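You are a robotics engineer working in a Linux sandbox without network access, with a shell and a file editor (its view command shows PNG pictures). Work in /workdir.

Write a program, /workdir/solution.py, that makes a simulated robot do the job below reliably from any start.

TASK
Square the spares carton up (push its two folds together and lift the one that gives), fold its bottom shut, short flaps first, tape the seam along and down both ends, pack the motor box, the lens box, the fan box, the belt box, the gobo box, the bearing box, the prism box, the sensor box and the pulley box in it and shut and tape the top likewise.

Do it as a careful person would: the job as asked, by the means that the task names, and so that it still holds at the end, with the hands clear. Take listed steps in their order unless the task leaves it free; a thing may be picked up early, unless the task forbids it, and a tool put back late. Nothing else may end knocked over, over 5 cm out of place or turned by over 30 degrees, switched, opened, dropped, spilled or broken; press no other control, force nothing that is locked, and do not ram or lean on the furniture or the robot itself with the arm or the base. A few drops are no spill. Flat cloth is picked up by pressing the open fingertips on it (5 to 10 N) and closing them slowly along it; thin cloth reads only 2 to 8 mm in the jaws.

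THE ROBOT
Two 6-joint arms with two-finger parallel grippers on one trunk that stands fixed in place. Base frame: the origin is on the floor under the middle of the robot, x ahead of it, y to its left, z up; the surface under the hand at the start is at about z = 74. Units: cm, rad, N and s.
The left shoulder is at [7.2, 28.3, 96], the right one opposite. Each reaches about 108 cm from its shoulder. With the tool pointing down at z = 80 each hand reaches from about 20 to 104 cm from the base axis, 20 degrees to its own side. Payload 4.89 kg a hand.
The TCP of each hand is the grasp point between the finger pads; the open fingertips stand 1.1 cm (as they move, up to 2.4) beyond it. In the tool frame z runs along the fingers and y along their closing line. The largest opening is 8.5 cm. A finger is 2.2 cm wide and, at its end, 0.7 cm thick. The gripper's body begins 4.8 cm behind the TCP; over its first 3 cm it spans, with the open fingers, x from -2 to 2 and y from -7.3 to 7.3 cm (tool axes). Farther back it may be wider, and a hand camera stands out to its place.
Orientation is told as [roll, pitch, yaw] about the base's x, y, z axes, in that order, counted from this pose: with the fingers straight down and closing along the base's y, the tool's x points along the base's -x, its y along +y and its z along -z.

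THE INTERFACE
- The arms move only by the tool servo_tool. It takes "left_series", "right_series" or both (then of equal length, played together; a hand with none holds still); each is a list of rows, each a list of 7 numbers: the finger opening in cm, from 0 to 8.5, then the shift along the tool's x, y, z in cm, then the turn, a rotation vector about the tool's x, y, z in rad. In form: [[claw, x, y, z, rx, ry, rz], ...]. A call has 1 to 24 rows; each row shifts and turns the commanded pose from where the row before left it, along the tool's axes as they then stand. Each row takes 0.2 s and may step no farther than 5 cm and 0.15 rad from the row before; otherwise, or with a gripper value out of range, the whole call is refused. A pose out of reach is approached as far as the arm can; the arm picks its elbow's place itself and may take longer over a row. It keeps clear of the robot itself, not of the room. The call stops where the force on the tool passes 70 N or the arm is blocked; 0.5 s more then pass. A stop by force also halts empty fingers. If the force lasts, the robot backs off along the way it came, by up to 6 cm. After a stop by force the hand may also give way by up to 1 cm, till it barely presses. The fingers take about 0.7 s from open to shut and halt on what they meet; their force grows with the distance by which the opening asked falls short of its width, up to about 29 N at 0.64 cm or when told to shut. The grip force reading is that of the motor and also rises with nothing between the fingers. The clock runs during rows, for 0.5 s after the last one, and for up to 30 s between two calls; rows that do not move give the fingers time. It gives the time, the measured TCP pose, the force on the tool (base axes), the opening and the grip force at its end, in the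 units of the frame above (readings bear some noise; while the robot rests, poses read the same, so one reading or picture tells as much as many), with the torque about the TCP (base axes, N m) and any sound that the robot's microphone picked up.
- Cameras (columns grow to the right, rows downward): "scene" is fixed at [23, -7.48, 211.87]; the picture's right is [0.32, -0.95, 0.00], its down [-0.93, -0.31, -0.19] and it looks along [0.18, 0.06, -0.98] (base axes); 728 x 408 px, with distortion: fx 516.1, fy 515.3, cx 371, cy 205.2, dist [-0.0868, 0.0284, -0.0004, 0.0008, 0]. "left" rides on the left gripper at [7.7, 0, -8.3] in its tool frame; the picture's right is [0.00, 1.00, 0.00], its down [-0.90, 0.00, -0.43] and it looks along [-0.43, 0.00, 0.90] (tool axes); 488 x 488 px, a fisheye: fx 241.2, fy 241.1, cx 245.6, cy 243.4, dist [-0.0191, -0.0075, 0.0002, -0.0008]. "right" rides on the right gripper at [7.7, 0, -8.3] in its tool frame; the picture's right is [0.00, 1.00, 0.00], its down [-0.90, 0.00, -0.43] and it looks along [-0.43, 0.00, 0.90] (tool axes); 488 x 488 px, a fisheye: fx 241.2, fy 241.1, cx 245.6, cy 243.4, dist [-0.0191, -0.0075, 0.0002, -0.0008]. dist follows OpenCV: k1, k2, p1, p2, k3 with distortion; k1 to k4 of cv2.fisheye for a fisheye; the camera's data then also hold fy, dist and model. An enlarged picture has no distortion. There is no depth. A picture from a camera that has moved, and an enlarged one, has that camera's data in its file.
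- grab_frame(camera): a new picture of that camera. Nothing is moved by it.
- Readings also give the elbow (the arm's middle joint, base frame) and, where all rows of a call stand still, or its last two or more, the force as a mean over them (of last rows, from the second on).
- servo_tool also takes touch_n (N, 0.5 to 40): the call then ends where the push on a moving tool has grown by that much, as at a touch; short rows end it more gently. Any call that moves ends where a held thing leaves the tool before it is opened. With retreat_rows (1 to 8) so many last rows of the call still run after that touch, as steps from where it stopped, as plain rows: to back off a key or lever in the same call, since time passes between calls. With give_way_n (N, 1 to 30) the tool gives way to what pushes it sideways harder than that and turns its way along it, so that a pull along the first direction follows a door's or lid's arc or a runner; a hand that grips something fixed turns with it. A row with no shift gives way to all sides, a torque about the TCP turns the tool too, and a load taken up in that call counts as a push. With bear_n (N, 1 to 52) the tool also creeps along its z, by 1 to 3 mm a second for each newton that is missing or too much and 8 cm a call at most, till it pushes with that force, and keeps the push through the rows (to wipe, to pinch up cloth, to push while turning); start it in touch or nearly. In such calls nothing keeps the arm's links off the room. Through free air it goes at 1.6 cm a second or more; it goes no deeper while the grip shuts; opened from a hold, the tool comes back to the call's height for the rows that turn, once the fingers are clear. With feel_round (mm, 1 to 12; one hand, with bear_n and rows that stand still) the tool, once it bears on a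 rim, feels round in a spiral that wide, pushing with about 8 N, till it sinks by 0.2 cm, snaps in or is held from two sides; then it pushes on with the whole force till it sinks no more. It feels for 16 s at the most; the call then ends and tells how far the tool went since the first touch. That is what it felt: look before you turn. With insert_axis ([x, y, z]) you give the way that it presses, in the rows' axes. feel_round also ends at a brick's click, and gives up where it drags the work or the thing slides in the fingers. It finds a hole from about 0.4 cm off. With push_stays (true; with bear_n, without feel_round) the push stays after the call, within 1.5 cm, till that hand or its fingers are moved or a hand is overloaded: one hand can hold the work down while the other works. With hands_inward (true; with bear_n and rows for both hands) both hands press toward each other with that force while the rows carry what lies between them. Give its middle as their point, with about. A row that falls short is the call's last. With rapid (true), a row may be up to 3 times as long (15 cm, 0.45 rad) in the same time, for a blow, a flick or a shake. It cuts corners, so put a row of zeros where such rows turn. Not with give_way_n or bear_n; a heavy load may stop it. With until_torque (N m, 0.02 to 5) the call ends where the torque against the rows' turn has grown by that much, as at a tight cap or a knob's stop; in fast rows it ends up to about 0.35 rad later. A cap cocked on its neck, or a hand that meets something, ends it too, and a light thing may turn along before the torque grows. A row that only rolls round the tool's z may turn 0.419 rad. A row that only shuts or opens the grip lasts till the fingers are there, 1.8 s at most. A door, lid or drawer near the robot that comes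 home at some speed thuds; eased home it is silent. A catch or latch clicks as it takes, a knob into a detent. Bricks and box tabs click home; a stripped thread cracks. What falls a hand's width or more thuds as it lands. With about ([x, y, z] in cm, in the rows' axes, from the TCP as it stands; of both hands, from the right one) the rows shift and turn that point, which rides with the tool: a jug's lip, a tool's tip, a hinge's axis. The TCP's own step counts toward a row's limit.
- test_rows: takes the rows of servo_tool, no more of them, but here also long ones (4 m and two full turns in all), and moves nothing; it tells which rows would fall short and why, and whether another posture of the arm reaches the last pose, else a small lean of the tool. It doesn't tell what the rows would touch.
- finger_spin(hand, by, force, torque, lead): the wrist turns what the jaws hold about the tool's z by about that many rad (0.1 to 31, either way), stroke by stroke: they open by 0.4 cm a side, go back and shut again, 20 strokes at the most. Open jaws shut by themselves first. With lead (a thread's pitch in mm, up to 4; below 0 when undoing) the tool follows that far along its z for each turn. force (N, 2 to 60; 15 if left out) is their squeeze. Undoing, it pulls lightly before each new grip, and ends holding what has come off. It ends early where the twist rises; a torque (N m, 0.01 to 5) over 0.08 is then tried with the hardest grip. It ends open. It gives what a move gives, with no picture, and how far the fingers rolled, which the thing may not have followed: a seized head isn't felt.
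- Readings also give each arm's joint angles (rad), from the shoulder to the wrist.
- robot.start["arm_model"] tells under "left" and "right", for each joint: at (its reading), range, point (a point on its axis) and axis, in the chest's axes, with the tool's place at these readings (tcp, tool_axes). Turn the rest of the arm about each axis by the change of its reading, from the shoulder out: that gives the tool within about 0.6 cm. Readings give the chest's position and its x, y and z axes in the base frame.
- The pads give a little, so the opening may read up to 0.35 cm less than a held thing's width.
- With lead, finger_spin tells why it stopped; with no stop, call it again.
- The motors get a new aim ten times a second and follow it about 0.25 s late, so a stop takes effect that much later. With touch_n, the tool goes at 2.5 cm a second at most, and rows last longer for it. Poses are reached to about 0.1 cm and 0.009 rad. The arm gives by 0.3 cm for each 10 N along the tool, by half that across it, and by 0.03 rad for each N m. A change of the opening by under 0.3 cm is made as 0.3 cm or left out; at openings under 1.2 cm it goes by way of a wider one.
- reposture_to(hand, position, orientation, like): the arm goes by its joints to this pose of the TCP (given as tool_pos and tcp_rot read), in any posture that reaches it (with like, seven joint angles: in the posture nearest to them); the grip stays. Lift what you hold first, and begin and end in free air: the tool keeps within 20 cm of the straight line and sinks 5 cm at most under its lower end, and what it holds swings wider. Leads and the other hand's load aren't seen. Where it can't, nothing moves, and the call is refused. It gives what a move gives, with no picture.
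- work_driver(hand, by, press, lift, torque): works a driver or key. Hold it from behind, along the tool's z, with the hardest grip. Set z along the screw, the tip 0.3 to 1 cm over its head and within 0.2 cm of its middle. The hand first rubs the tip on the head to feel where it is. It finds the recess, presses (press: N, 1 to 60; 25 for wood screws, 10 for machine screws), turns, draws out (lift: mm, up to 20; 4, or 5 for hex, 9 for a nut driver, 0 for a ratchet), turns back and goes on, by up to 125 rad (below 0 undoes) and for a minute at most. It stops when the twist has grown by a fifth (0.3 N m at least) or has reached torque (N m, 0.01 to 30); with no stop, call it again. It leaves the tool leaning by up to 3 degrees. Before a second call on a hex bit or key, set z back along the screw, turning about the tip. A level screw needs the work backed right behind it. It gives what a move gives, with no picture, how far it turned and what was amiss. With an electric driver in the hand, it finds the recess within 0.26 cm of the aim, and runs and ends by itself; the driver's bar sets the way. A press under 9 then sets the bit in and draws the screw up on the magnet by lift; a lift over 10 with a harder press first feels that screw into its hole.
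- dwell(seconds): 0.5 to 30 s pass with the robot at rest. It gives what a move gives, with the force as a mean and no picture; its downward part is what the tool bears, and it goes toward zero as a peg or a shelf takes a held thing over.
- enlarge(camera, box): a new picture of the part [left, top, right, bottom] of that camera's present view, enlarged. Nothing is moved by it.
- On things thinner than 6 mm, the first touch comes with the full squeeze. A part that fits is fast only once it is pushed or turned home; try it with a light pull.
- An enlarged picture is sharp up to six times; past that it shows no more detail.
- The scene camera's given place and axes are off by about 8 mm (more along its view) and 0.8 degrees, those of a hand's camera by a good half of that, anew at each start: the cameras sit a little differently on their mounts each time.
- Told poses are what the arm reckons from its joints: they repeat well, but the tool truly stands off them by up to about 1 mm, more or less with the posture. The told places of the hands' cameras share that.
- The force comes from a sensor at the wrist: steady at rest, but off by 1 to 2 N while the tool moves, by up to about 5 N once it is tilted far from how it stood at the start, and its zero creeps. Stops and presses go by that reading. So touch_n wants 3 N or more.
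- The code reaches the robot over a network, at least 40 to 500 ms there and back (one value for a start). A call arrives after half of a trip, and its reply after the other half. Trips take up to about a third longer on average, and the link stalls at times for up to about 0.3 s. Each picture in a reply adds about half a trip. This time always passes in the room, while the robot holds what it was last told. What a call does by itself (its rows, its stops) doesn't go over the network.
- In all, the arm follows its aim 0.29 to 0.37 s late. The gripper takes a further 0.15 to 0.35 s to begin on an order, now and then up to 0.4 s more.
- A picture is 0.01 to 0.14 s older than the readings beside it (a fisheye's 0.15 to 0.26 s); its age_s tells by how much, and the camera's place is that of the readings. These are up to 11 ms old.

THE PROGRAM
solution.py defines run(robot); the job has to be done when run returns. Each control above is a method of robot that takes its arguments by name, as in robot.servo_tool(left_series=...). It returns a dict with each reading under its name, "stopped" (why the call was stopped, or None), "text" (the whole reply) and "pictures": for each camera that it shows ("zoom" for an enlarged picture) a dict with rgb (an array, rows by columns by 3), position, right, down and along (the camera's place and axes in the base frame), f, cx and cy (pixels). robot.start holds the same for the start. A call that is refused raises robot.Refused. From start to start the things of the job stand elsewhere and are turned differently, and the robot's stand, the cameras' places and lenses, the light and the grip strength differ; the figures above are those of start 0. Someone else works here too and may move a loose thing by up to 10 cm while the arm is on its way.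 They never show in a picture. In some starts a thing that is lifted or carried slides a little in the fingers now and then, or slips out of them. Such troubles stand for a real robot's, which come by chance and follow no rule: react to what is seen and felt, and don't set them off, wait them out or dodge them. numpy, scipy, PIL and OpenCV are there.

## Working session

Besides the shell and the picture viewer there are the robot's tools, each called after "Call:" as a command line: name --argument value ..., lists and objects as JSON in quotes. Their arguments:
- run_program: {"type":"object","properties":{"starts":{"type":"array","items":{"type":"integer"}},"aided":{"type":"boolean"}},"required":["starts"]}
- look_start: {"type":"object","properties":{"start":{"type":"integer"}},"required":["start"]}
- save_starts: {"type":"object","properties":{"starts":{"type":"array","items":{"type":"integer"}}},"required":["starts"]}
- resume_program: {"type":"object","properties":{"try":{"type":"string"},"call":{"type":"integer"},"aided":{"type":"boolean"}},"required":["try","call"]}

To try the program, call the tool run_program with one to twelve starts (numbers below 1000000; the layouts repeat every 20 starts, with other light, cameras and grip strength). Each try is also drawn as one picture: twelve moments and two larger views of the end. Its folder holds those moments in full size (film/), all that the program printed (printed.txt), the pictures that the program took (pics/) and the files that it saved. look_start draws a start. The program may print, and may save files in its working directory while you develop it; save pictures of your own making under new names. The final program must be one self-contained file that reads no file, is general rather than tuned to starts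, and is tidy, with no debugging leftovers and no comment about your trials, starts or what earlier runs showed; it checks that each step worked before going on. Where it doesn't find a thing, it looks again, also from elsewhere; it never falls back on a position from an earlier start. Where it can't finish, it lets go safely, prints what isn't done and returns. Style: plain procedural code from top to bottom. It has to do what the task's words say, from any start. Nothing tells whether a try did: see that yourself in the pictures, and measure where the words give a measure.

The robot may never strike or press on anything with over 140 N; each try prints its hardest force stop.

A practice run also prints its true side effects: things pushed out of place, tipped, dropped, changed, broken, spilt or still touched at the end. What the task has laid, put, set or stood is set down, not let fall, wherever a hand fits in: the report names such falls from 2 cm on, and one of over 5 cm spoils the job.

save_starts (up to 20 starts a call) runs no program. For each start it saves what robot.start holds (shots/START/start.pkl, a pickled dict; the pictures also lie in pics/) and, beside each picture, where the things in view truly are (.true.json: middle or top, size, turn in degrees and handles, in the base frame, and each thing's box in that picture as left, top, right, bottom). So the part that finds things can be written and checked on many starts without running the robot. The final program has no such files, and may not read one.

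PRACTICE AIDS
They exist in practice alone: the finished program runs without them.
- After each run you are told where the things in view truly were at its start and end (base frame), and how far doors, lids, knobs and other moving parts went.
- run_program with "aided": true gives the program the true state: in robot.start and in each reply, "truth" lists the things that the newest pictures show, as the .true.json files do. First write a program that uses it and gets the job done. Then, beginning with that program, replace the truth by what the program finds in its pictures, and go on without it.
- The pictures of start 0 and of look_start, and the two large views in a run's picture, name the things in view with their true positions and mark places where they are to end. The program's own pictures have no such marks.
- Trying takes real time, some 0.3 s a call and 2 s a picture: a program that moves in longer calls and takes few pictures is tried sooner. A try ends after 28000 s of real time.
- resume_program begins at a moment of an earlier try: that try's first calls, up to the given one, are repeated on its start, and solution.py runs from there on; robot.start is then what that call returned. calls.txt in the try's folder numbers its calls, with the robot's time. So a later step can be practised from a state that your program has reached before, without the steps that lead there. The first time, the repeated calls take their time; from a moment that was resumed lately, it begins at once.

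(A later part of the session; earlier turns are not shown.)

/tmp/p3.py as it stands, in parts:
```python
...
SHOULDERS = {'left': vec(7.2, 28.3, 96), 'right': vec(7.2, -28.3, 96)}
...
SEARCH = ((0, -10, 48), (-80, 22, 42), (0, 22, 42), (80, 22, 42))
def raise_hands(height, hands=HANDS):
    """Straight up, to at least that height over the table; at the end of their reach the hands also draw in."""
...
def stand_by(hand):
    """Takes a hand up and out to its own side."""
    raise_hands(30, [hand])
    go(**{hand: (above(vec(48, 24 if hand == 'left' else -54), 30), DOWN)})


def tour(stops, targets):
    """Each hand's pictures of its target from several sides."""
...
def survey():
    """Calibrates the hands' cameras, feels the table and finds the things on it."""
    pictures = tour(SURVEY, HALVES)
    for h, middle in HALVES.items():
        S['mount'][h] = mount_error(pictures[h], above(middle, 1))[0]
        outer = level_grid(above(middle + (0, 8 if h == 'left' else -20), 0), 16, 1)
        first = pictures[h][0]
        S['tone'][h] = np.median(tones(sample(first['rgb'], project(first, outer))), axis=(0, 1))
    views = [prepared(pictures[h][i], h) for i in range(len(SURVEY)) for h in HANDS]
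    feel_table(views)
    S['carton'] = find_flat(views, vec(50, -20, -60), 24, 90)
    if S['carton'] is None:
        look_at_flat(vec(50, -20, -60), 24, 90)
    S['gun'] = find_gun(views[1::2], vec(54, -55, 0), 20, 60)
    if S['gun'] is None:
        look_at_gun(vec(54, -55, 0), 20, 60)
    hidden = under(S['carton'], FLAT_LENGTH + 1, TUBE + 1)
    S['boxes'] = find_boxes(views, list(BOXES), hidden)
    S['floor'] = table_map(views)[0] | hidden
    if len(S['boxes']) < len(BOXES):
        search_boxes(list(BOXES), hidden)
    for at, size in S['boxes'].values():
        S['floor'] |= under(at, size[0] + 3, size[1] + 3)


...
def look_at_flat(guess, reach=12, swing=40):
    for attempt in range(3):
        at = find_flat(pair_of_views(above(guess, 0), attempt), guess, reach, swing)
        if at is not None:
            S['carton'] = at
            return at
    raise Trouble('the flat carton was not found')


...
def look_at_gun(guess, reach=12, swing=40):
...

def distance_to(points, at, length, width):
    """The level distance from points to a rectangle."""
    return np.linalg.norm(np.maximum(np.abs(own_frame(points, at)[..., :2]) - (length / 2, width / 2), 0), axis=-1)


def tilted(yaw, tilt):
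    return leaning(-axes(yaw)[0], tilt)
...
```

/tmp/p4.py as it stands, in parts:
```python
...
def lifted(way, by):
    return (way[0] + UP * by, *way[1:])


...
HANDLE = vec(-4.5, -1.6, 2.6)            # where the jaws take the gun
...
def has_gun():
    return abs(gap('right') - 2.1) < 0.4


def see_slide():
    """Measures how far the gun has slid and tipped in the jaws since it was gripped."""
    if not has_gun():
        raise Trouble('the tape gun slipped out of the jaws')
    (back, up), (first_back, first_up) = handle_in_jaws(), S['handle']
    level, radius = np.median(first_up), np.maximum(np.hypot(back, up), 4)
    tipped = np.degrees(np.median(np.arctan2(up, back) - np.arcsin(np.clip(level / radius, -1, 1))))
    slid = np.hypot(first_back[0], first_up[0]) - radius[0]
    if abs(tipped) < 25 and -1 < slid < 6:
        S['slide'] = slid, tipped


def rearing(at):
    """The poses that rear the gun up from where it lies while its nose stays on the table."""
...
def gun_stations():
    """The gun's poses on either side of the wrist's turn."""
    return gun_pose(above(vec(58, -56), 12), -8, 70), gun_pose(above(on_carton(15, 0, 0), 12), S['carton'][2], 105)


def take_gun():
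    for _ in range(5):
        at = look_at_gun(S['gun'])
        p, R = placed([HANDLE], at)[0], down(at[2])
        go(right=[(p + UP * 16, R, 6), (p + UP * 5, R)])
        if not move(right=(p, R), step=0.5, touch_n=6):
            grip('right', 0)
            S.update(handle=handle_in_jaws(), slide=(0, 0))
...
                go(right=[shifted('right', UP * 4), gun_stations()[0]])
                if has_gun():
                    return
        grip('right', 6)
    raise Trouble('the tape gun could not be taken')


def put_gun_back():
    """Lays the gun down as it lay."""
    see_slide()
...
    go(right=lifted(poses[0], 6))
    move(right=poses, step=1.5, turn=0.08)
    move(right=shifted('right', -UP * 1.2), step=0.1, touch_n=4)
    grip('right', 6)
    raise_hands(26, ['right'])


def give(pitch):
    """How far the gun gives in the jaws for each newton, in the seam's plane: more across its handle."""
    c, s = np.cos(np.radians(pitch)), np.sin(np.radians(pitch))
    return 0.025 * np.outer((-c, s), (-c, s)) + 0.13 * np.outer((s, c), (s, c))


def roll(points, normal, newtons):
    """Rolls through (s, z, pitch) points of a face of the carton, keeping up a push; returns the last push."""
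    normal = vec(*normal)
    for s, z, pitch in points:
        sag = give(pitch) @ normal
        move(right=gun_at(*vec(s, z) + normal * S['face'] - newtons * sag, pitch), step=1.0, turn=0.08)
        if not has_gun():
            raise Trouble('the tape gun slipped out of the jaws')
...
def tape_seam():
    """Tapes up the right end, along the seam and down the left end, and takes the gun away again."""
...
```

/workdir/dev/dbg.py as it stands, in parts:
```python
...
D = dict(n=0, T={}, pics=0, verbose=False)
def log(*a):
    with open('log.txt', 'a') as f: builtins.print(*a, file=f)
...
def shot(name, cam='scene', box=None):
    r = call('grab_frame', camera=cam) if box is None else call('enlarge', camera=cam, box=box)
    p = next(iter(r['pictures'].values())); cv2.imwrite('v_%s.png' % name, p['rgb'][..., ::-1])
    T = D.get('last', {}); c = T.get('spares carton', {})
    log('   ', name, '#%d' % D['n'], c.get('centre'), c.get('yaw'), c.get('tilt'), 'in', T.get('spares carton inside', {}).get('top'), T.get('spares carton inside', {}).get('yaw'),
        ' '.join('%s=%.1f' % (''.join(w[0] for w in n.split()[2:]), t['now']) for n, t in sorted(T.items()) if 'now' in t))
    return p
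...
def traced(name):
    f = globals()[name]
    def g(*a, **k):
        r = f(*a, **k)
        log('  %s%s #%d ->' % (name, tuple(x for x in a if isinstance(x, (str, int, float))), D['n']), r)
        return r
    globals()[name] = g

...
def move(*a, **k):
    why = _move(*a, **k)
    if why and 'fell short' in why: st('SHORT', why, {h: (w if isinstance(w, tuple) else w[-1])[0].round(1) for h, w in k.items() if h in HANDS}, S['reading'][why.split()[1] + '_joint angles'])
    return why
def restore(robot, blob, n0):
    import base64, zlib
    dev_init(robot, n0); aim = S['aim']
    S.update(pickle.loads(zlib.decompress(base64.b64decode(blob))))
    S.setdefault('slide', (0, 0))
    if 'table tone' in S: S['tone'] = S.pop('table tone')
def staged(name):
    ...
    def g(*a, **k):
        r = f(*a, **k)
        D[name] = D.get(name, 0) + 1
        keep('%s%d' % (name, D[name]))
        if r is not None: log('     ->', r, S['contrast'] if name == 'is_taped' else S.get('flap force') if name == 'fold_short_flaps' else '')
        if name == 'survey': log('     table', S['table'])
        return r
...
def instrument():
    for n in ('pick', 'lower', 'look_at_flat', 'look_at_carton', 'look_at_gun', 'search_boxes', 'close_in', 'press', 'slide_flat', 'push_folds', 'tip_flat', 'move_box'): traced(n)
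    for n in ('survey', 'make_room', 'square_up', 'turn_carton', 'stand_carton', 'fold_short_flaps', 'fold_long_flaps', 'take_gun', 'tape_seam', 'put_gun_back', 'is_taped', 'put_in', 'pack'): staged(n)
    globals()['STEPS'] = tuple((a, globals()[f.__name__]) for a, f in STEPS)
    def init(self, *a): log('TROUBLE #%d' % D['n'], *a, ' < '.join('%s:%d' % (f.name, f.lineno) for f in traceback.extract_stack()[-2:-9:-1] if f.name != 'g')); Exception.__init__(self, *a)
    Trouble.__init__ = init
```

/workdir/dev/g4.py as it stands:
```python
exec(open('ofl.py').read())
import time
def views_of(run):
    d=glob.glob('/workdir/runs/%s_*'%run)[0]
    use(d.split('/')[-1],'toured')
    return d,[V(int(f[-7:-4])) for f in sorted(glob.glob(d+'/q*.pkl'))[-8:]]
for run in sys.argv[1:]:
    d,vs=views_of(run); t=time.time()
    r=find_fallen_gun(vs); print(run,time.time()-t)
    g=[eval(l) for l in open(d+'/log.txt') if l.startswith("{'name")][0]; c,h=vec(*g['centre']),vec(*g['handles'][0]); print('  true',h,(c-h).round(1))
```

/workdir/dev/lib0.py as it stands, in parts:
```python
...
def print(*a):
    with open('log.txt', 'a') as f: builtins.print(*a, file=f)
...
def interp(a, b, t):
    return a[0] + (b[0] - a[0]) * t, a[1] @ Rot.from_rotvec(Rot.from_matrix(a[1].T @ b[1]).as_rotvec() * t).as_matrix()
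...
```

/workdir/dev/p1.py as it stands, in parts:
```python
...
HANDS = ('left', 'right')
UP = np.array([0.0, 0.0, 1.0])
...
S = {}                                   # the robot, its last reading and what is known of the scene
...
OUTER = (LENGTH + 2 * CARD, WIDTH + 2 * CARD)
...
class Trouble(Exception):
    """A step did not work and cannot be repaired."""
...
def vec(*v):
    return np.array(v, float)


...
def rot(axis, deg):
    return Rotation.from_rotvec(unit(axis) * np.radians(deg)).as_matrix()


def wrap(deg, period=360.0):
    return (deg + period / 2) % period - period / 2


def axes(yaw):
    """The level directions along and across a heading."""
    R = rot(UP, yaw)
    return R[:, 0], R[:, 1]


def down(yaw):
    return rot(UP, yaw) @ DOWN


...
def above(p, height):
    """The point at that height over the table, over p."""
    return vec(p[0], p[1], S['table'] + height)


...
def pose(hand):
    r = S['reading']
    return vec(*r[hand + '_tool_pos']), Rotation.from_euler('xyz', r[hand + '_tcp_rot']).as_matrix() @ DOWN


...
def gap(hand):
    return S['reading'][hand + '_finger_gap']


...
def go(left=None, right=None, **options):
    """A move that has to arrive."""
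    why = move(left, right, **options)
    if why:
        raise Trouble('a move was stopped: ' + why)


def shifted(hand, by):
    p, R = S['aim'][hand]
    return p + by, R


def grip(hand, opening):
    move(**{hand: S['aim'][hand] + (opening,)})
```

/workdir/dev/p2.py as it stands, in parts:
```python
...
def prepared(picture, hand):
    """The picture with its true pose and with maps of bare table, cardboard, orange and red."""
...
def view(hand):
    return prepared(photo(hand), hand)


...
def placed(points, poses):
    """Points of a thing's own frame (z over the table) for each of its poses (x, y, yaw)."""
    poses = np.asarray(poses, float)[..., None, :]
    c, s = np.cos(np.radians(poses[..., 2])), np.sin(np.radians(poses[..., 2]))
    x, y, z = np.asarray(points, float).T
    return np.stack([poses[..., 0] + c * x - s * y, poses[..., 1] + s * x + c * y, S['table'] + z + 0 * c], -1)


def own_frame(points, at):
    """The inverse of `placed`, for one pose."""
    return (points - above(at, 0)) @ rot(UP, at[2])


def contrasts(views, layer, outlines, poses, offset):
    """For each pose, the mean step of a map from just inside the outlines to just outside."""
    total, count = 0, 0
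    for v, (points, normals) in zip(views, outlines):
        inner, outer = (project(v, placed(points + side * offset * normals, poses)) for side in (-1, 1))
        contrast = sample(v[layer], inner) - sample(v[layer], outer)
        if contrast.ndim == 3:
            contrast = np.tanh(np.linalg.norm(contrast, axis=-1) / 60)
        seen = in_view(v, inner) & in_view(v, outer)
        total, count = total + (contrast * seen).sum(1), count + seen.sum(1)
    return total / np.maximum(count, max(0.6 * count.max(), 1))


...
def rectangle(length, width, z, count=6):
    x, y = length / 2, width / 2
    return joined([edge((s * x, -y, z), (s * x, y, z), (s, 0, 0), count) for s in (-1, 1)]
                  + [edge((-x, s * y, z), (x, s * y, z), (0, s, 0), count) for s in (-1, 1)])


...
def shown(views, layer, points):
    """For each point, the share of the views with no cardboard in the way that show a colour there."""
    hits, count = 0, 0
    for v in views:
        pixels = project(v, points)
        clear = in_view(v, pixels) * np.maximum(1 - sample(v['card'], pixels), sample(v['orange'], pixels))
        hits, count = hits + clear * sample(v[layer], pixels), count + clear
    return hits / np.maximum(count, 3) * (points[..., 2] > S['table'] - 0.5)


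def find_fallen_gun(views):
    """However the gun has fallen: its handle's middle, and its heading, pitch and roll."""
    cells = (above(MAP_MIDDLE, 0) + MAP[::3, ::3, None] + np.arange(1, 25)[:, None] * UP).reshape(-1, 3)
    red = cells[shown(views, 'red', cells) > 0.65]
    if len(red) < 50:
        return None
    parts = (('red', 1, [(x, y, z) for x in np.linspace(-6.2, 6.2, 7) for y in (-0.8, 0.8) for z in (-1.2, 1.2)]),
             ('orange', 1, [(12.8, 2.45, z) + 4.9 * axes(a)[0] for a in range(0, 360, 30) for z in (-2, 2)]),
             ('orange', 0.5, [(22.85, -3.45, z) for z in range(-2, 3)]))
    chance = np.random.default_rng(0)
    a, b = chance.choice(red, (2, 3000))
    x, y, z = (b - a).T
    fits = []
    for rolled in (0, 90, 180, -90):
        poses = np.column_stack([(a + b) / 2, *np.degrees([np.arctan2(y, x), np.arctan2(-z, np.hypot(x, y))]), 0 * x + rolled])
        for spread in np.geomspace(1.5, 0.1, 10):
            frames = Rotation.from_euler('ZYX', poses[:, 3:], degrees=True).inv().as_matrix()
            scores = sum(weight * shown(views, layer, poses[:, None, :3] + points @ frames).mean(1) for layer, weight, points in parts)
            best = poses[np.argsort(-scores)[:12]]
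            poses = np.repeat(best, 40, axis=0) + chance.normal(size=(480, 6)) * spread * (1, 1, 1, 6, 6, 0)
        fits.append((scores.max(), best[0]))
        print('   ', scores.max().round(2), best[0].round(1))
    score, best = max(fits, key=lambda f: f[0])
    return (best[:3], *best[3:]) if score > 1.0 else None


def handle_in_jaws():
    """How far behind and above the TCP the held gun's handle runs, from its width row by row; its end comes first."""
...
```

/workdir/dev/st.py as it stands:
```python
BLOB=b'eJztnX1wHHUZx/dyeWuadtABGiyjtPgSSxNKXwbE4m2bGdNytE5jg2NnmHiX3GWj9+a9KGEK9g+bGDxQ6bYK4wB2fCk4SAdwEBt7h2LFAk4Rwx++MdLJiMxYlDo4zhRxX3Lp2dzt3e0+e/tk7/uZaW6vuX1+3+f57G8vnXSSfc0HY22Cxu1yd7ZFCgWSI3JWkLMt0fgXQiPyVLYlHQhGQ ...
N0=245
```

```bash
cd /workdir/dev && python3 - <<'EOF'
s=open('p2.py').read()
s=s.replace('''    return hits / np.maximum(count, 3) * (points[..., 2] > S['table'] - 0.5)
''','''    ground = S['table'] + S['top'] * (distance_to(points, S['carton'], *OUTER) == 0)
    return hits / np.maximum(count, 3) * (points[..., 2] > ground - 0.5)
''')
s=s.replace('''def contrasts(''','''def distance_to(points, at, length, width):
    """The level distance from points to a rectangle."""
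    return np.linalg.norm(np.maximum(np.abs(own_frame(points, at)[..., :2]) - (length / 2, width / 2), 0), axis=-1)


def contrasts(''',1)
open('p2.py','w').write(s)
s=open('p3.py').read()
s=s.replace('''def distance_to(points, at, length, width):
    """The level distance from points to a rectangle."""
    return np.linalg.norm(np.maximum(np.abs(own_frame(points, at)[..., :2]) - (length / 2, width / 2), 0), axis=-1)


''','')
s=s.replace('''        if at is not None:
            S['gun'] = at
            return at
    raise Trouble('the tape gun was not found')
''','''        if at is not None:
            return at
    return None
''')
s=s.replace('''    if S['gun'] is None:
        look_at_gun(vec(54, -55, 0), 20, 60)
''','''    if S['gun'] is None:
        S['gun'] = look_at_gun(vec(54, -55, 0), 20, 60)
    if S['gun'] is None:
        raise Trouble('the tape gun was not found')
''')
open('p3.py','w').write(s)
s=open('p4.py').read()
old=s[s.index("def take_gun():"):s.index("def give(")]
new='''def take_gun():
    """Takes the gun by its handle and rears it up; tells whether the hand has it."""
    for attempt in range(4):
        at = look_at_gun(S['gun'])
        if at is None:
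            break
        if attempt == 0:
            S['gun'] = at
        p, R = placed([HANDLE], at)[0], down(at[2])
        go(right=[(p + UP * 16, R, 6), (p + UP * 5, R)])
        if not move(right=(p, R), step=0.5, touch_n=6):
            grip('right', 0)
            S.update(handle=handle_in_jaws(), slide=(0, 0))
            if has_gun() and not move(right=rearing(at)[1:], turn=0.08):
                go(right=[shifted('right', UP * 4), gun_stations()[0]])
                if has_gun():
                    return True
        grip('right', 6)
    return False


def put_gun_back():
    """Lays the gun down as it lay; tells whether the hand had it all the way."""
    see_slide()
    poses = [lifted(way, 0.7) for way in rearing(S['gun'])[::-1]]
    go(right=lifted(poses[0], 6))
    move(right=poses, step=1.5, turn=0.08)
    move(right=shifted('right', -UP * 1.2), step=0.1, touch_n=4)
    kept = has_gun()
    grip('right', 6)
    raise_hands(26, ['right'])
    return kept


def carry_gun_home(middle, yaw, pitch, rolled):
    """Lets the fallen gun hang by its handle's end and lays it down in its place, right side up."""
    p = middle + rot(UP, yaw) @ rot((0, 1, 0), pitch) @ vec(-3.6, 0, 0)
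    home, along = S['gun'][2], axes(S['gun'][2])[0]
    end = placed([(-12.3, -1.6, 3.2 if rolled % 180 == 0 else 5.5)], S['gun'])[0]
    start = end + along * 20
    half_turn = 180 * (abs(wrap(yaw + 25)) > 90)
    final = home - (half_turn + 180 * (rolled == 180)) % 360
    go(right=(above(p, 32), down(yaw - half_turn), 6))
    go(right=(p + UP * 4, down(yaw - half_turn)), step=2)
    move(right=(p, down(yaw - half_turn)), step=0.3, touch_n=6)
    grip('right', 0)
    if gap('right') > 1.5:
        raise_hands(48, ['right'])
        first = wrap(yaw - half_turn)
        go(right=[(above(p + (start - p) * t, 48), down(first + (final - first) * t)) for t in (0.25, 0.5, 0.75, 1)], step=3)
        swung = [rot(axes(home)[1], deg) @ down(final) for deg in (30, -30)]
        go(right=[(above(start, 40), swung[0]), (above(start, 40), swung[1]), (above(start, 32), swung[1])], step=3)
        move(right=(above(start, 22), swung[1]), step=0.2, touch_n=3)
        height = pose('right')[0][2] - end[2]
        move(right=[(end + along * 20 * (1 - np.sin(a)) + UP * height * np.cos(a),
                     rot(along, -wrap(rolled, 180) * np.sign(rolled) * np.interp(a, [1, 1.5], [0, -0.55]) * np.sign(rolled))
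                     @ rot(axes(home)[1], np.interp(a, [0.6, 1.3], [-30, 0])) @ down(final))
                    for a in np.linspace(0, np.pi / 2, 12)], step=1.0, turn=0.08)
    grip('right', 6)
    move(right=shifted('right', -S['aim']['right'][1][:, 2] * 7), step=1.5)


def fetch_gun():
    """Searches the table for the gun after it has slipped, and brings it back to its place."""
    for _ in range(4):
        raise_hands(32)
        for hand in HANDS:
            stand_by(hand)
        pictures = tour(SEARCH, {'left': vec(44, 6), 'right': vec(58, -46)})
        found = find_fallen_gun([prepared(p, h) for h in HANDS for p in pictures[h]])
        stand_by('left')
        if found:
            carry_gun_home(*found)
        if look_at_gun(S['gun'], 4, 15) is not None:
            return
    print('The tape gun slipped and could not be brought back to its place.')


'''
s=s.replace(old,new)
s=s.replace('''    if not has_gun():
        raise Trouble('the tape gun slipped out of the jaws')
    (back, up)''','''    if not has_gun():
        return
    (back, up)''')
s=s.replace('''            take_gun()
            tape_seam()
            if has_gun():
                put_gun_back()
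''','''            if take_gun():
                tape_seam()
            if not (has_gun() and put_gun_back()):
                fetch_gun()
''')
open('p4.py','w').write(s)
EOF
python3 g4.py 076 079
```

```text
    1.48 [ 43.8  -0.4  93.4 159.3  55.2   0. ]
    1.46 [ 42.3  -2.7  89.6 135.2  70.3  90. ]
    1.51 [ 42.6  -1.9  90.8 123.9  43.6 180. ]
    1.93 [ 41.9  -2.7  89.4 128.   44.7 -90. ]
076 1.2197301387786865
  true [42.4 -2.6 90.8] [-3.1  3.8 -8.1]
    1.43 [ 41.5   0.   84.7 137.3  11.7   0. ]
    1.58 [ 41.4  -0.2  84.2 124.5   1.4  90. ]
    1.57 [ 41.8   0.4  85.  123.4  12.4 180. ]
    1.78 [ 41.3  -0.2  83.8 125.5  10.5 -90. ]
079 1.1457557678222656
  true [41.5 -0.5 84.1] [-5.   7.4 -3.2]
```

```bash
cd /workdir/dev && python3 - <<'EOF'
s=open('p4.py').read()
old=s[s.index("def carry_gun_home("):s.index("def give(")]
new='''def lay_hanging_gun(start, end, lean):
    """Lands the hanging gun on its nose and draws the handle back and down, so that the gun pivots in the jaws."""
    along, across = axes(S['gun'][2])

    def hand(pitch, rolled=0):
        return rot(along, rolled) @ rot(across, pitch) @ down(S['gun'][2])

    go(right=[(above(start, 40), hand(30)), (above(start, 40), hand(-30)), (above(start, 32), hand(-30))], step=3)
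    if move(right=(above(start, 22), hand(-30)), step=0.2, touch_n=3) and gap('right') > 1.5:
        back, height = above(start, 0) - above(end, 0), pose('right')[0][2] - end[2]
        move(right=[(end + back * (1 - np.sin(a)) + UP * height * np.cos(a),
                     hand(np.interp(a, [0.6, 1.3], [-30, 0]), np.interp(a, [1.1, 1.5], [0, lean])))
                    for a in np.linspace(0, np.pi / 2, 12)], step=1.0, turn=0.08)


def carry_gun_home(middle, yaw, pitch, rolled):
    """Lifts the fallen gun by its handle's end and lays it down in its place, end over end where it is wrong side up."""
    p, on_edge = middle + rot(UP, yaw) @ rot((0, 1, 0), pitch) @ vec(-3.6, 0, 0), rolled % 180 != 0
    start, end = placed([(7.7, -1.6, 48), (-12.3, -1.6, 6 if on_edge else 3.2)], S['gun'])
    bearing = np.degrees(np.arctan2(*(p - SHOULDERS['right'])[1::-1]))
    yaw = bearing + np.clip(wrap(yaw + 180 * (rolled > 0) - bearing), -170, 170)
    go(right=[(above(p, 32), down(yaw * t), 6) for t in (0, 0.5, 1)])
    move(right=(p, down(yaw)), step=0.5, touch_n=6)
    grip('right', 0)
    if 1.7 < gap('right') < 3.5:
        go(right=[(above(p + (start - p) * t, 48), down(yaw + (S['gun'][2] - yaw) * t)) for t in (0, 0.5, 1)], step=2.5)
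        lay_hanging_gun(start, end, 45 * on_edge)
    grip('right', 6)
    move(right=shifted('right', -S['aim']['right'][1][:, 2] * 7), step=1.5)


def fetch_gun():
    """Searches the table for the gun after it has slipped, and brings it back to its place."""
    for _ in range(5):
        if look_at_gun(S['gun'], 2.5, 10) is not None:
            return
        pictures = tour(SEARCH, {'left': vec(44, 6), 'right': vec(58, -46)})
        found = find_fallen_gun([prepared(p, h) for h in HANDS for p in pictures[h]])
        if found is None:
            break
        stand_by('left')
        carry_gun_home(*found)
    print('The tape gun slipped and is not back in its place.')


'''
s=s.replace(old,new)
open('p4.py','w').write(s)
s=open('p2.py').read()
s=s.replace("        print('   ', scores.max().round(2), best[0].round(1))\n","")
open('p2.py','w').write(s)
s=open('dbg.py').read()
s=s.replace("'tip_flat', 'move_box'): traced(n)","'tip_flat', 'move_box', 'find_fallen_gun'): traced(n)")
s=s.replace("'is_taped', 'put_in', 'pack'): staged(n)","'is_taped', 'put_in', 'pack', 'carry_gun_home', 'fetch_gun'): staged(n)")
open('dbg.py','w').write(s)
EOF
cat > t2.py <<'EOF'
def gun(tag):
    view('right'); g = D['last'].get('red tape gun'); log(tag, g and (g['centre'], g['handles'], g['yaw'], g['tilt']))
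def run(robot):
    restore(robot, BLOB, N0); instrument()
    D['verbose'] = True
    _l = lay_hanging_gun
    def l2(*a):
        gun('hanging'); shot('hang'); _l(*a); gun('laid'); shot('laid')
    globals()['lay_hanging_gun'] = l2
    try: fetch_gun()
    except Exception: log(traceback.format_exc())
    log('home', S['gun']); gun('end')
EOF
python3 rs.py 077_start122 lost;  ./mk.sh p1.py p2.py p3.py p4.py p5.py dbg.py st.py t2.py
```

```text
/workdir/runs/077_start122 249
```

Call:
resume_program --try "077_start122" --call 249 --aided true

```text
start 122: the program ran to its end; ended at 921 s after 240 calls; force stops 0; side effects: none; picture: runs/080_start122/film.png
truly, at the start (base frame, cm): spares carton middle [52.3, -21.5, 74.2], turned -83.0 degrees; motor box middle [70.0, 3.0, 75.8], turned 0.0 degrees; spares carton inside top [48.1, -22.0, 81.8], turned -83.0 degrees; lens box middle [78.8, 9.7, 75.6], turned 93.0 degrees; fan box middle [46.1, 18.0, 75.2], turned -71.0 degrees; belt box middle [55.7, 12.4, 75.1], turned 49.0 degrees; gobo box middle [62.3, 25.5, 75.0], turned 76.0 degrees; bearing box middle [80.1, -0.8, 75.4], turned -131.0 degrees; prism box middle [54.9, 22.0, 75.5], turned 81.0 degrees; sensor box middle [41.7, -2.6, 75.0], turned -108.0 degrees; pulley box middle [51.1, 0.7, 75.3], turned -124.0 degrees; spares carton back top flap middle [62.7, -35.4, 75.1], turned to 0.0 degrees (shut 90.0, open 0.0); spares carton back wall middle [54.1, -36.4, 75.1], turned to 178.0 degrees (shut 90.0, open 0.0); spares carton front top flap middle [60.9, -20.5, 74.2], turned to 0.0 degrees (shut 90.0, open 0.0); spares carton left top flap middle [60.1, -17.0, 74.8], turned to 0.0 degrees (shut 90.0, open 0.0);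 spares carton left wall middle [51.9, -18.0, 74.8], turned to 2.0 degrees (shut 90.0, open 0.0)
truly, at the end (base frame, cm): spares carton middle [44.2, -19.4, 86.4], turned -56.0 degrees; motor box middle [68.7, 30.9, 75.8], turned 35.0 degrees; spares carton inside top [50.6, -15.1, 90.6], turned -56.0 degrees; lens box middle [68.7, 14.6, 75.6], turned 125.0 degrees; fan box middle [46.1, 18.0, 75.2], turned -71.0 degrees; belt box middle [59.6, 14.8, 75.1], turned 35.0 degrees; gobo box middle [62.3, 25.5, 75.0], turned 76.0 degrees; bearing box middle [55.4, 30.1, 75.4], turned -146.0 degrees; prism box middle [54.9, 22.0, 75.5], turned 81.0 degrees; sensor box middle [39.1, 23.2, 75.0], turned -55.0 degrees; pulley box middle [38.8, 14.5, 75.3], turned -55.0 degrees; red tape gun middle [58.5, -60.8, 76.9], turned 15.0 degrees; spares carton left wall middle [44.5, -6.1, 86.4], turned to 87.7 degrees (shut 90.0, open 0.0); spares carton right wall middle [57.0, -24.6, 86.4], turned to 87.7 degrees (shut 90.0, open 0.0); spares carton left bottom flap middle [46.5, -9.3, 90.9], turned to 88.7 degrees (shut 90.0, open 0.0); spares carton right bottom flap middle [55.0, -21.3, 90.9], turned to 88.7 degrees (shut 90.0, open 0.0)
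truly, parts that move: spares carton back top flap turns from 90 (shut) to 0 (open) degrees: 0 at the start, 0 to 0 on the way, 0 at the end; spares carton back wall turns from 90 (shut) to 0 (open) degrees: 178 at the start, 92.3 to 178 on the way, 92.3 at the end; spares carton front top flap turns from 90 (shut) to 0 (open) degrees: 0 at the start, 0 to 0 on the way, 0 at the end; spares carton left top flap turns from 90 (shut) to 0 (open) degrees: 0 at the start, 0 to 0 on the way, 0 at the end; spares carton left wall turns from 90 (shut) to 0 (open) degrees: 2 at the start, 2 to 87.7 on the way, 87.7 at the end; spares carton left bottom flap turns from 90 (shut) to 0 (open) degrees: 90 at the start, 88.7 to 90 on the way, 88.7 at the end; spares carton front bottom flap turns from 90 (shut) to 0 (open) degrees: 90.3 at the start, 52.6 to 90.3 on the way, 52.6 at the end; spares carton back bottom flap turns from 90 (shut) to 0 (open) degrees: 90.3 at the start, 52.7 to 90.3 on the way, 52.7 at the end
```

```bash
cd /workdir/runs; cut -c1-260 080_start122/log.txt | sed 's/L \[[^]]*\] \[[^]]*\] [0-9.]* //' | tail -60
```

```text
#422 servo t796 R [ 60.2 -57.1 102.6] [-1.7 -0.8  0.7] 6.0  
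== carry_gun_home3 at #422 t796 mine [ 50.9  -14.99 -56.31] true [44.2, -19.4, 86.4] -56.0 90 in [50.6, -15.1, 90.6] -56.0 bbf=53 bw=92 fbf=53 lbf=89 lw=88 rbf=89 rw=88
#423 servo t797 R [ 60.2 -57.1 102.6] [-1.2 -0.8  0.7] 6.0  
#424 servo t800 R [ 52.  -57.7 104.3] [-0.3 -0.1  1.1] 6.0  
#425 dwell t801 R [ 52.  -57.7 104.3] [-0.2 -0.1  1.3] 6.0  
#427 servo t804 R [ 59.2 -55.8 103.2] [-1.3 -0.4 -0.3] 6.0  
#428 dwell t806 R [ 59.2 -55.8 103.2] [-1.5 -0.5  0. ] 6.0  
#430 servo t809 R [ 52.  -60.2 114. ] [-0.7  0.5  0.5] 6.0  
#431 dwell t810 R [ 52.  -60.2 114. ] [-0.5  0.   0.8] 6.0  
#433 servo t813 R [ 59.2 -55.8 113.2] [-1.3 -0.5  0.5] 6.0  
#434 dwell t814 R [ 59.2 -55.8 113.3] [-1.1 -0.3  0.6] 6.0  
#436 servo t817 R [ 51.9 -62.3 121.7] [-0.4 -0.2  0.5] 6.0  
#437 dwell t818 R [ 51.9 -62.3 121.7] [-0.7 -0.1  0.3] 6.0  
#439 servo t821 R [ 59.2 -55.7 121.2] [-1.5 -0.4  0.2] 6.0  
#440 dwell t823 R [ 59.1 -55.7 121.2] [-1.5 -0.4  0. ] 6.0  
  look_at_gun(2.5, 10) #441 -> None
#442 servo t824 R [ 59.1 -55.8 121.2] [-1.5 -0.5  0. ] 6.0  
#443 servo t826 R [ 72.2 -45.9 112.4] [-1.3 -0.4 -0.2] 6.0  
#444 dwell t827 R [ 72.2 -45.9 112.3] [-1.4  0.   0.2] 6.0  
#447 servo t831 R [ 56.8 -40.6 108.6] [-1.3 -0.6 -0.3] 6.0  
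#448 dwell t832 R [ 56.8 -40.6 108.6] [-1.5 -0.6 -0.5] 6.0  
#451 servo t836 R [ 52.3 -46.  108.6] [-1.9 -0.2  0.8] 6.0  
#452 dwell t837 R [ 52.3 -46.  108.6] [-1.8 -0.6  0.7] 6.0  
#455 servo t841 R [ 56.8 -51.4 108.7] [-1.2  0.4  1.3] 6.0  
#456 dwell t842 R [ 56.8 -51.4 108.6] [-1.   0.2  1. ] 6.0  
  find_fallen_gun() #458 -> (array([ 52.1 , -61.77,  76.88]), np.float64(27.77705424538976), np.float64(-23.28076288621899), np.float64(-90.0))
#459 servo t845 R [ 56.8 -51.4 108.6] [-1.   0.4  0.8] 6.0  
#460 servo t848 R [ 56.8 -51.4 108.6] [-1.2  0.2  1.3] 6.0  
#461 servo t852 R [ 49.  -63.4 106.4] [-0.9 -0.1  0.1] 6.0  
#462 servo t857 R [ 49.  -63.4  94.7] [-1.   0.1  0.4] 6.0  
#463 servo t863 R [ 49.1 -63.4  82.9] [-1.2 -0.6  0.5] 6.0  
#464 servo t867 R [ 49.2 -63.5  76.1] [-1.2 -0.6  0.8] 6.0  
#465 servo t868 R [ 49.1 -63.4  76.3] [-3.7  1.3  7.9] 3.4  
#466 servo t874 R [ 58.  -58.6 122.6] [-1.5 -0.5 -4.1] 3.4  
#467 servo t876 R [ 63.4 -56.  122.8] [-1.  -0.2 -4. ] 3.4  
#468 dwell t878 R [ 63.4 -56.  122.8] [-1.  -0.2 -4. ] 3.4  
hanging ([64.7, -55.5, 108.9], [[65.6, -55.2, 118.4]], 18.0, 90)
    hang #470 [44.2, -19.4, 86.4] -56.0 90 in [50.6, -15.1, 90.6] -56.0 bbf=52.7 lbf=88.7 ltf=0.0 lw=87.7
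#471 servo t882 R [ 63.5 -56.  106.7] [-1.7 -0.3 -2.8] 3.4  
#472 servo t888 R [ 63.5 -56.1 102. ] [-2.1 -0.9 -2.3] 3.4  
#473 servo t893 R [ 63.5 -56.   97.3] [-1.9 -0.5 -2.8] 3.4  
#474 dwell t895 R [ 63.5 -56.   97.3] [-1.7 -0.6 -2.7] 3.4  
#474 SHORT t895 R [ 63.5 -56.   97.3] [-1.7 -0.6 -2.7] 3.4   the right hand fell short {'right': array([ 63.8, -55.9,  96. ])} [-0.649, 0.148, 0.0, 2.044, 2.498, 1.136, -0.93]
#475 servo t900 R [ 47.  -62.4  88.4] [-8.1 -5.1 10.9] 3.36  
#476 servo t904 R [ 44.9 -63.1  80.2] [-4.8 -2.1  7.8] 3.36  
#477 dwell t905 R [ 45.  -63.   80.2] [-4.7 -2.2  7.5] 3.36  
laid ([57.9, -57.4, 80.0], [[49.8, -62.1, 81.2]], 23.0, 45)
    laid #479 [44.2, -19.4, 86.4] -56.0 90 in [50.6, -15.1, 90.6] -56.0 bbf=52.7 lbf=88.7 ltf=0.0 lw=87.7
#480 servo t908 R [ 45.  -63.   80.1] [-0.2  0.7  0.4] 6.0  
#481 servo t910 R [ 46.7 -67.6  84.8] [-0.2  0.6  0.8] 5.96  
== carry_gun_home4 at #481 t910 mine [ 50.9  -14.99 -56.31] true [44.2, -19.4, 86.4] -56.0 90 in [50.6, -15.1, 90.6] -56.0 bbf=53 bw=92 fbf=53 lbf=89 lw=88 rbf=89 rw=88
#482 servo t912 R [ 46.7 -67.5  99.8] [0.4 0.7 0.6] 5.96  
#483 servo t915 R [ 52.3 -57.7 103.7] [-0.9 -0.3  0.5] 5.96  
#484 dwell t916 R [ 52.3 -57.7 103.7] [-0.4 -0.4  0.5] 5.96  
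#486 servo t919 R [ 59.4 -55.8 102.6] [-1.4 -0.4  0.4] 5.96  
#487 dwell t920 R [ 59.4 -55.8 102.6] [-1.8 -0.7  0.6] 5.96  
  look_at_gun(2.5, 10) #488 -> [ 58.58 -60.77  15.8 ]
== fetch_gun1 at #488 t920 mine [ 50.9  -14.99 -56.31] true [44.2, -19.4, 86.4] -56.0 90 in [50.6, -15.1, 90.6] -56.0 bbf=53 bw=92 fbf=53 lbf=89 lw=88 rbf=89 rw=88
home [ 55.97 -57.07  19.95]
end ([58.5, -60.8, 76.9], [[50.0, -64.9, 76.9]], 15.0, 0)
```

```bash
cd /workdir/runs; cut -c1-200 080_start122/log.txt | sed 's/L \[[^]]*\] \[[^]]*\] [0-9.]* //' | grep -A200 "find_fallen_gun() #282\|find_fallen_gun" | grep "find_fallen\|^hanging\|^laid\|SHORT\|push\|3\.[0-9]*  $\|stopped" | head -50; python3 - <<'EOF'
import cv2,numpy as np,glob
d='/workdir/runs/080_start122/'
fs=sorted(glob.glob(d+'film/*'))
print(len(fs))
EOF
```

```text
  find_fallen_gun() #286 -> (array([ 76.88, -59.81,  76.82]), np.float64(169.62135505379112), np.float64(-23.485898030899936), np.float64(-90.0))
#293 servo t552 R [ 80.2 -60.4  75.9] [-0.8 -0.5  2.1] 6.04 stopped in row 14 (right hand): the force on the tool change 
#294 servo t554 R [ 80.3 -60.2  76.4] [-0.7  2.3 11.2] 3.4  
#295 servo t560 R [ 77.  -59.7 122. ] [-0.7 -0.5 -3.2] 3.4  
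#296 servo t565 R [ 63.5 -56.  121.9] [-0.2 -0.8 -3.7] 3.4  
#297 dwell t566 R [ 63.5 -56.  121.9] [-0.2 -0.6 -3.8] 3.4  
hanging ([64.7, -55.5, 107.8], [[65.7, -55.2, 117.3]], 22.0, 90)
#300 servo t571 R [ 63.5 -56.  105.9] [-1.3 -0.3 -2.3] 3.4  
#301 servo t577 R [ 63.6 -55.9 101.2] [-1.4 -0.7 -2.9] 3.4  
#302 servo t582 R [ 63.6 -56.   96.5] [-1.6 -0.7 -2.3] 3.4  
#303 servo t584 R [ 63.6 -56.   96.1] [-1.7 -0.9 -2.8] 3.4  
#304 dwell t585 R [ 63.6 -56.   96.1] [-1.8 -0.9 -2.6] 3.4  
laid ([71.3, -53.2, 84.6], [[67.7, -54.5, 93.3]], 20.0, 90)
  find_fallen_gun() #344 -> (array([ 53.15, -59.89,  76.98]), np.float64(21.163336089430015), np.float64(-23.850574689294184), np.float64(-90.0))
#350 servo t660 R [ 50.1 -61.1  75.9] [-0.9  0.3  2. ] 6.0 stopped in row 13 (right hand): the force on the tool change 
#351 servo t662 R [ 50.1 -61.1  76.3] [ 1.1 -0.8 10.6] 3.4  
#352 servo t668 R [ 61.3 -56.6 122.1] [-1.6 -0.2 -4. ] 3.4  
#353 servo t669 R [ 63.5 -55.8 122. ] [-1.3 -0.5 -3.2] 3.4  
#354 dwell t670 R [ 63.5 -55.8 122. ] [-1.2 -0.6 -3.5] 3.4  
hanging ([64.8, -55.4, 108.4], [[65.7, -55.0, 117.9]], 16.0, 90)
#357 servo t675 R [ 63.6 -55.9 106. ] [-1.6 -0.3 -2.4] 3.4  
#358 servo t680 R [ 63.7 -55.9 101.3] [-1.6 -0.6 -2.2] 3.4  
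#359 servo t686 R [ 63.6 -55.9  96.6] [-1.7 -1.  -3. ] 3.4  
#360 servo t687 R [ 63.6 -55.9  96.3] [-1.6 -0.6 -2.7] 3.4  
#361 dwell t688 R [ 63.6 -55.9  96.3] [-1.7 -0.6 -2.7] 3.4  
laid ([70.9, -53.3, 85.0], [[67.4, -54.5, 93.8]], 20.0, 90)
  find_fallen_gun() #401 -> (array([ 52.29, -60.15,  76.91]), np.float64(21.18280529044641), np.float64(-23.88367937993692), np.float64(-90.0))
#408 servo t765 R [ 49.2 -61.4  76.3] [-3.5  0.6 14. ] 3.4  
#409 servo t771 R [ 58.1 -57.8 122.4] [-1.6  0.2 -3.8] 3.4  
#410 servo t772 R [ 63.6 -55.8 122.4] [-1.  -0.3 -4.1] 3.4  
#411 dwell t774 R [ 63.6 -55.8 122.3] [-0.9 -0.4 -3.7] 3.4  
hanging ([64.8, -55.4, 108.6], [[65.7, -55.0, 118.1]], 18.0, 90)
#414 servo t778 R [ 63.6 -55.9 106.4] [-1.5 -0.5 -2.3] 3.4  
#415 servo t784 R [ 63.6 -55.9 101.7] [-1.6 -0.6 -2.9] 3.4  
#416 servo t790 R [ 63.6 -56.   96.9] [-1.9 -0.7 -2.9] 3.4  
#417 servo t791 R [ 63.6 -56.   96.6] [-1.7 -0.6 -2.6] 3.4  
#418 dwell t792 R [ 63.6 -56.   96.6] [-1.9 -0.4 -3. ] 3.4  
laid ([71.1, -53.2, 85.3], [[67.5, -54.5, 94.0]], 20.0, 90)
  find_fallen_gun() #458 -> (array([ 52.1 , -61.77,  76.88]), np.float64(27.77705424538976), np.float64(-23.28076288621899), np.float64(-90.0))
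#465 servo t868 R [ 49.1 -63.4  76.3] [-3.7  1.3  7.9] 3.4  
#466 servo t874 R [ 58.  -58.6 122.6] [-1.5 -0.5 -4.1] 3.4  
#467 servo t876 R [ 63.4 -56.  122.8] [-1.  -0.2 -4. ] 3.4  
#468 dwell t878 R [ 63.4 -56.  122.8] [-1.  -0.2 -4. ] 3.4  
hanging ([64.7, -55.5, 108.9], [[65.6, -55.2, 118.4]], 18.0, 90)
#471 servo t882 R [ 63.5 -56.  106.7] [-1.7 -0.3 -2.8] 3.4  
#472 servo t888 R [ 63.5 -56.1 102. ] [-2.1 -0.9 -2.3] 3.4  
#473 servo t893 R [ 63.5 -56.   97.3] [-1.9 -0.5 -2.8] 3.4  
#474 dwell t895 R [ 63.5 -56.   97.3] [-1.7 -0.6 -2.7] 3.4  
#474 SHORT t895 R [ 63.5 -56.   97.3] [-1.7 -0.6 -2.7] 3.4   the right hand fell short {'right': array([ 63.8, -55.9,  96. ])} [-0.649, 0.148, 0.0, 2.044, 2.49
#475 servo t900 R [ 47.  -62.4  88.4] [-8.1 -5.1 10.9] 3.36  
12
```

```bash
cd /workdir/dev && python3 - <<'EOF'
s=open('p4.py').read()
old=s[s.index("    go(right=[(above(start, 40), hand(30))"):s.index("def carry_gun_home(")]
new='''    for height, pitch in ((40, 30), (40, -30), (31, -30)):
        move(right=(above(start, height), hand(pitch)), step=3)
    move(right=(above(start, 23), hand(-30)), step=0.25, touch_n=3)
    back, height = above(start, 0) - above(end, 0), pose('right')[0][2] - end[2]
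    if gap('right') > 1.7:
        move(right=[(end + back * (1 - np.sin(a)) + UP * height * np.cos(a),
                     hand(np.interp(a, [0, 0.8], [-30, 0]), np.interp(a, [1.1, 1.5], [0, lean])))
                    for a in np.linspace(0, np.pi / 2, 12)], step=1.0, turn=0.08)


'''
s=s.replace(old,new)
s=s.replace('''    start, end = placed([(7.7, -1.6, 48), (-12.3, -1.6, 6 if on_edge else 3.2)], S['gun'])
''','''    p[2] = max(p[2], S['table'] + HANDLE[2])
    start, end = placed(vec((7.7, -1.6, 48), (-12.5, -1.6, 3.2)) + on_edge * vec(0, 3.5, 2.8), S['gun'])
''')
s=s.replace("1.7 < gap('right') < 3.5","1.7 < gap('right') < 3.9")
open('p4.py','w').write(s)
EOF
cat > t2.py <<'EOF'
def gun(tag):
    view('right'); g = D['last'].get('red tape gun'); log(tag, g and (g['centre'], g['handles'], g['yaw'], g['tilt']))
def run(robot):
    restore(robot, BLOB, N0); instrument()
    _l = lay_hanging_gun
    def l2(*a):
        gun('hanging'); D['verbose'] = True; _l(*a); D['verbose'] = False; gun('laid')
    globals()['lay_hanging_gun'] = l2
    try: fetch_gun()
    except Exception: log(traceback.format_exc())
    log('home', S['gun']); gun('end')
EOF
python3 rs.py 076_start122 lost;  ./mk.sh p1.py p2.py p3.py p4.py p5.py dbg.py st.py t2.py
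```

```text
/workdir/runs/076_start122 310
```

Call:
resume_program --try "076_start122" --call 310 --aided true

```text
start 122: the program ran to its end; ended at 692 s after 72 calls; force stops 0; side effects: none; picture: runs/081_start122/film.png
truly, at the start (base frame, cm): spares carton middle [52.3, -21.5, 74.2], turned -83.0 degrees; motor box middle [70.0, 3.0, 75.8], turned 0.0 degrees; spares carton inside top [48.1, -22.0, 81.8], turned -83.0 degrees; lens box middle [78.8, 9.7, 75.6], turned 93.0 degrees; fan box middle [46.1, 18.0, 75.2], turned -71.0 degrees; belt box middle [55.7, 12.4, 75.1], turned 49.0 degrees; gobo box middle [62.3, 25.5, 75.0], turned 76.0 degrees; bearing box middle [80.1, -0.8, 75.4], turned -131.0 degrees; prism box middle [54.9, 22.0, 75.5], turned 81.0 degrees; sensor box middle [41.7, -2.6, 75.0], turned -108.0 degrees; pulley box middle [51.1, 0.7, 75.3], turned -124.0 degrees; spares carton back top flap middle [62.7, -35.4, 75.1], turned to 0.0 degrees (shut 90.0, open 0.0); spares carton back wall middle [54.1, -36.4, 75.1], turned to 178.0 degrees (shut 90.0, open 0.0); spares carton front top flap middle [60.9, -20.5, 74.2], turned to 0.0 degrees (shut 90.0, open 0.0); spares carton left top flap middle [60.1, -17.0, 74.8], turned to 0.0 degrees (shut 90.0, open 0.0); spares carton left wall middle [51.9, -18.0, 74.8], turned to 2.0 degrees (shut 90.0, open 0.0)
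truly, at the end (base frame, cm): spares carton middle [44.2, -19.4, 86.4], turned -55.0 degrees; motor box middle [68.7, 30.9, 75.8], turned 35.0 degrees; spares carton inside top [50.6, -15.1, 90.6], turned -55.0 degrees; lens box middle [68.7, 14.6, 75.6], turned 125.0 degrees; fan box middle [46.1, 18.0, 75.2], turned -71.0 degrees; belt box middle [59.6, 14.8, 75.1], turned 35.0 degrees; gobo box middle [62.3, 25.5, 75.0], turned 76.0 degrees; bearing box middle [55.4, 30.1, 75.4], turned -146.0 degrees; prism box middle [54.9, 22.0, 75.5], turned 81.0 degrees; sensor box middle [39.1, 23.2, 75.0], turned -55.0 degrees; pulley box middle [38.8, 14.5, 75.3], turned -55.0 degrees; spares carton left wall middle [44.4, -6.1, 86.4], turned to 87.4 degrees (shut 90.0, open 0.0); spares carton left bottom flap middle [46.4, -9.4, 90.8], turned to 90.0 degrees (shut 90.0, open 0.0); red tape gun middle [53.5, -56.8, 76.9], turned 1.0 degrees; spares carton left top flap middle [44.4, -6.1, 78.2], turned to 0.0 degrees (shut 90.0, open 0.0); spares carton back bottom flap middle [54.1, -13.4, 91.2], turned to 90.3 degrees (shut 90.0, open 0.0)
truly, parts that move: spares carton back top flap turns from 90 (shut) to 0 (open) degrees: 0 at the start, 0 to 0 on the way, 0 at the end; spares carton back wall turns from 90 (shut) to 0 (open) degrees: 178 at the start, 92.6 to 178 on the way, 92.6 at the end; spares carton front top flap turns from 90 (shut) to 0 (open) degrees: 0 at the start, 0 to 0 on the way, 0 at the end; spares carton left top flap turns from 90 (shut) to 0 (open) degrees: 0 at the start, 0 to 0 on the way, 0 at the end; spares carton left wall turns from 90 (shut) to 0 (open) degrees: 2 at the start, 2 to 87.4 on the way, 87.4 at the end; spares carton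 left bottom flap turns from 90 (shut) to 0 (open) degrees: 90 at the start, 90 to 90 on the way, 90 at the end; spares carton front bottom flap turns from 90 (shut) to 0 (open) degrees: 90.3 at the start, 90.3 to 90.3 on the way, 90.3 at the end; spares carton back bottom flap turns from 90 (shut) to 0 (open) degrees: 90.3 at the start, 90.3 to 90.3 on the way, 90.3 at the end
```

```bash
cd /workdir/runs; cut -c1-230 081_start122/log.txt | sed 's/L \[[^]]*\] \[[^]]*\] [0-9.]* //' | head -50
```

```text
  look_at_gun(2.5, 10) #329 -> None
  find_fallen_gun() #346 -> (array([42.31, -2.16, 90.12]), np.float64(128.6800070482706), np.float64(46.54401876287314), np.float64(-90.0))
hanging ([68.8, -50.3, 111.8], [[64.2, -52.0, 119.9]], 20.0, 89)
#358 servo t646 R [ 62.6 -52.6 114.1] [ 0.2 -0.2 -4.3] 3.44  
#359 servo t648 R [ 62.5 -52.6 114. ] [-1.7 -0.5 -2.7] 3.44  
#360 servo t650 R [ 62.5 -52.5 105. ] [-1.5 -0.5 -2.5] 3.44  
#361 servo t655 R [ 62.7 -52.5  99. ] [-1.3 -0.5 -2.5] 3.4  
#362 servo t658 R [ 62.8 -52.5  97. ] [-1.8 -0.8 -2.1] 3.4  
#363 servo t663 R [ 45.9 -58.9  88.4] [-7.9 -5.5 13.8] 3.4  
#364 servo t666 R [ 43.7 -59.5  80.2] [-5.2 -1.3  6.5] 3.4  
laid ([53.3, -54.7, 79.6], [[44.6, -58.5, 79.7]], 16.0, 44)
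== carry_gun_home1 at #368 t672 mine [ 50.9  -14.99 -56.31] true [44.2, -19.4, 86.4] -55.0 90 in [50.6, -15.1, 90.6] -55.0 bbf=90 bw=93 fbf=90 lbf=90 lw=87 rbf=90 rw=87
  look_at_gun(2.5, 10) #381 -> [ 53.63 -56.76   1.21]
== fetch_gun1 at #381 t692 mine [ 50.9  -14.99 -56.31] true [44.2, -19.4, 86.4] -55.0 90 in [50.6, -15.1, 90.6] -55.0 bbf=90 bw=93 fbf=90 lbf=90 lw=87 rbf=90 rw=87
home [ 55.97 -57.07  19.95]
end ([53.5, -56.8, 76.9], [[44.2, -58.7, 76.9]], 1.0, 0)
```

```bash
cd /workdir/dev && cat > t2.py <<'EOF'
def gun(tag):
    view('right'); g = D['last'].get('red tape gun'); log(tag, g and (g['centre'], g['handles'], g['yaw'], g['tilt']))
def run(robot):
    restore(robot, BLOB, N0); instrument()
    _l = lay_hanging_gun
    def l2(*a):
        gun('hanging'); D['verbose'] = True; _l(*a); D['verbose'] = False; gun('laid')
    globals()['lay_hanging_gun'] = l2
    try:
        at = look_at_gun(S['gun'])
        carry_gun_home(placed([(-8.7, -1.6, 2.9)], at)[0], at[2], 0, 180)
        fetch_gun()
        log('home', S['gun']); gun('end')
    except Exception: log(traceback.format_exc())
EOF
python3 rs.py 081_start122 fetch_gun1;  ./mk.sh p1.py p2.py p3.py p4.py p5.py dbg.py st.py t2.py
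```

```text
/workdir/runs/081_start122 381
```

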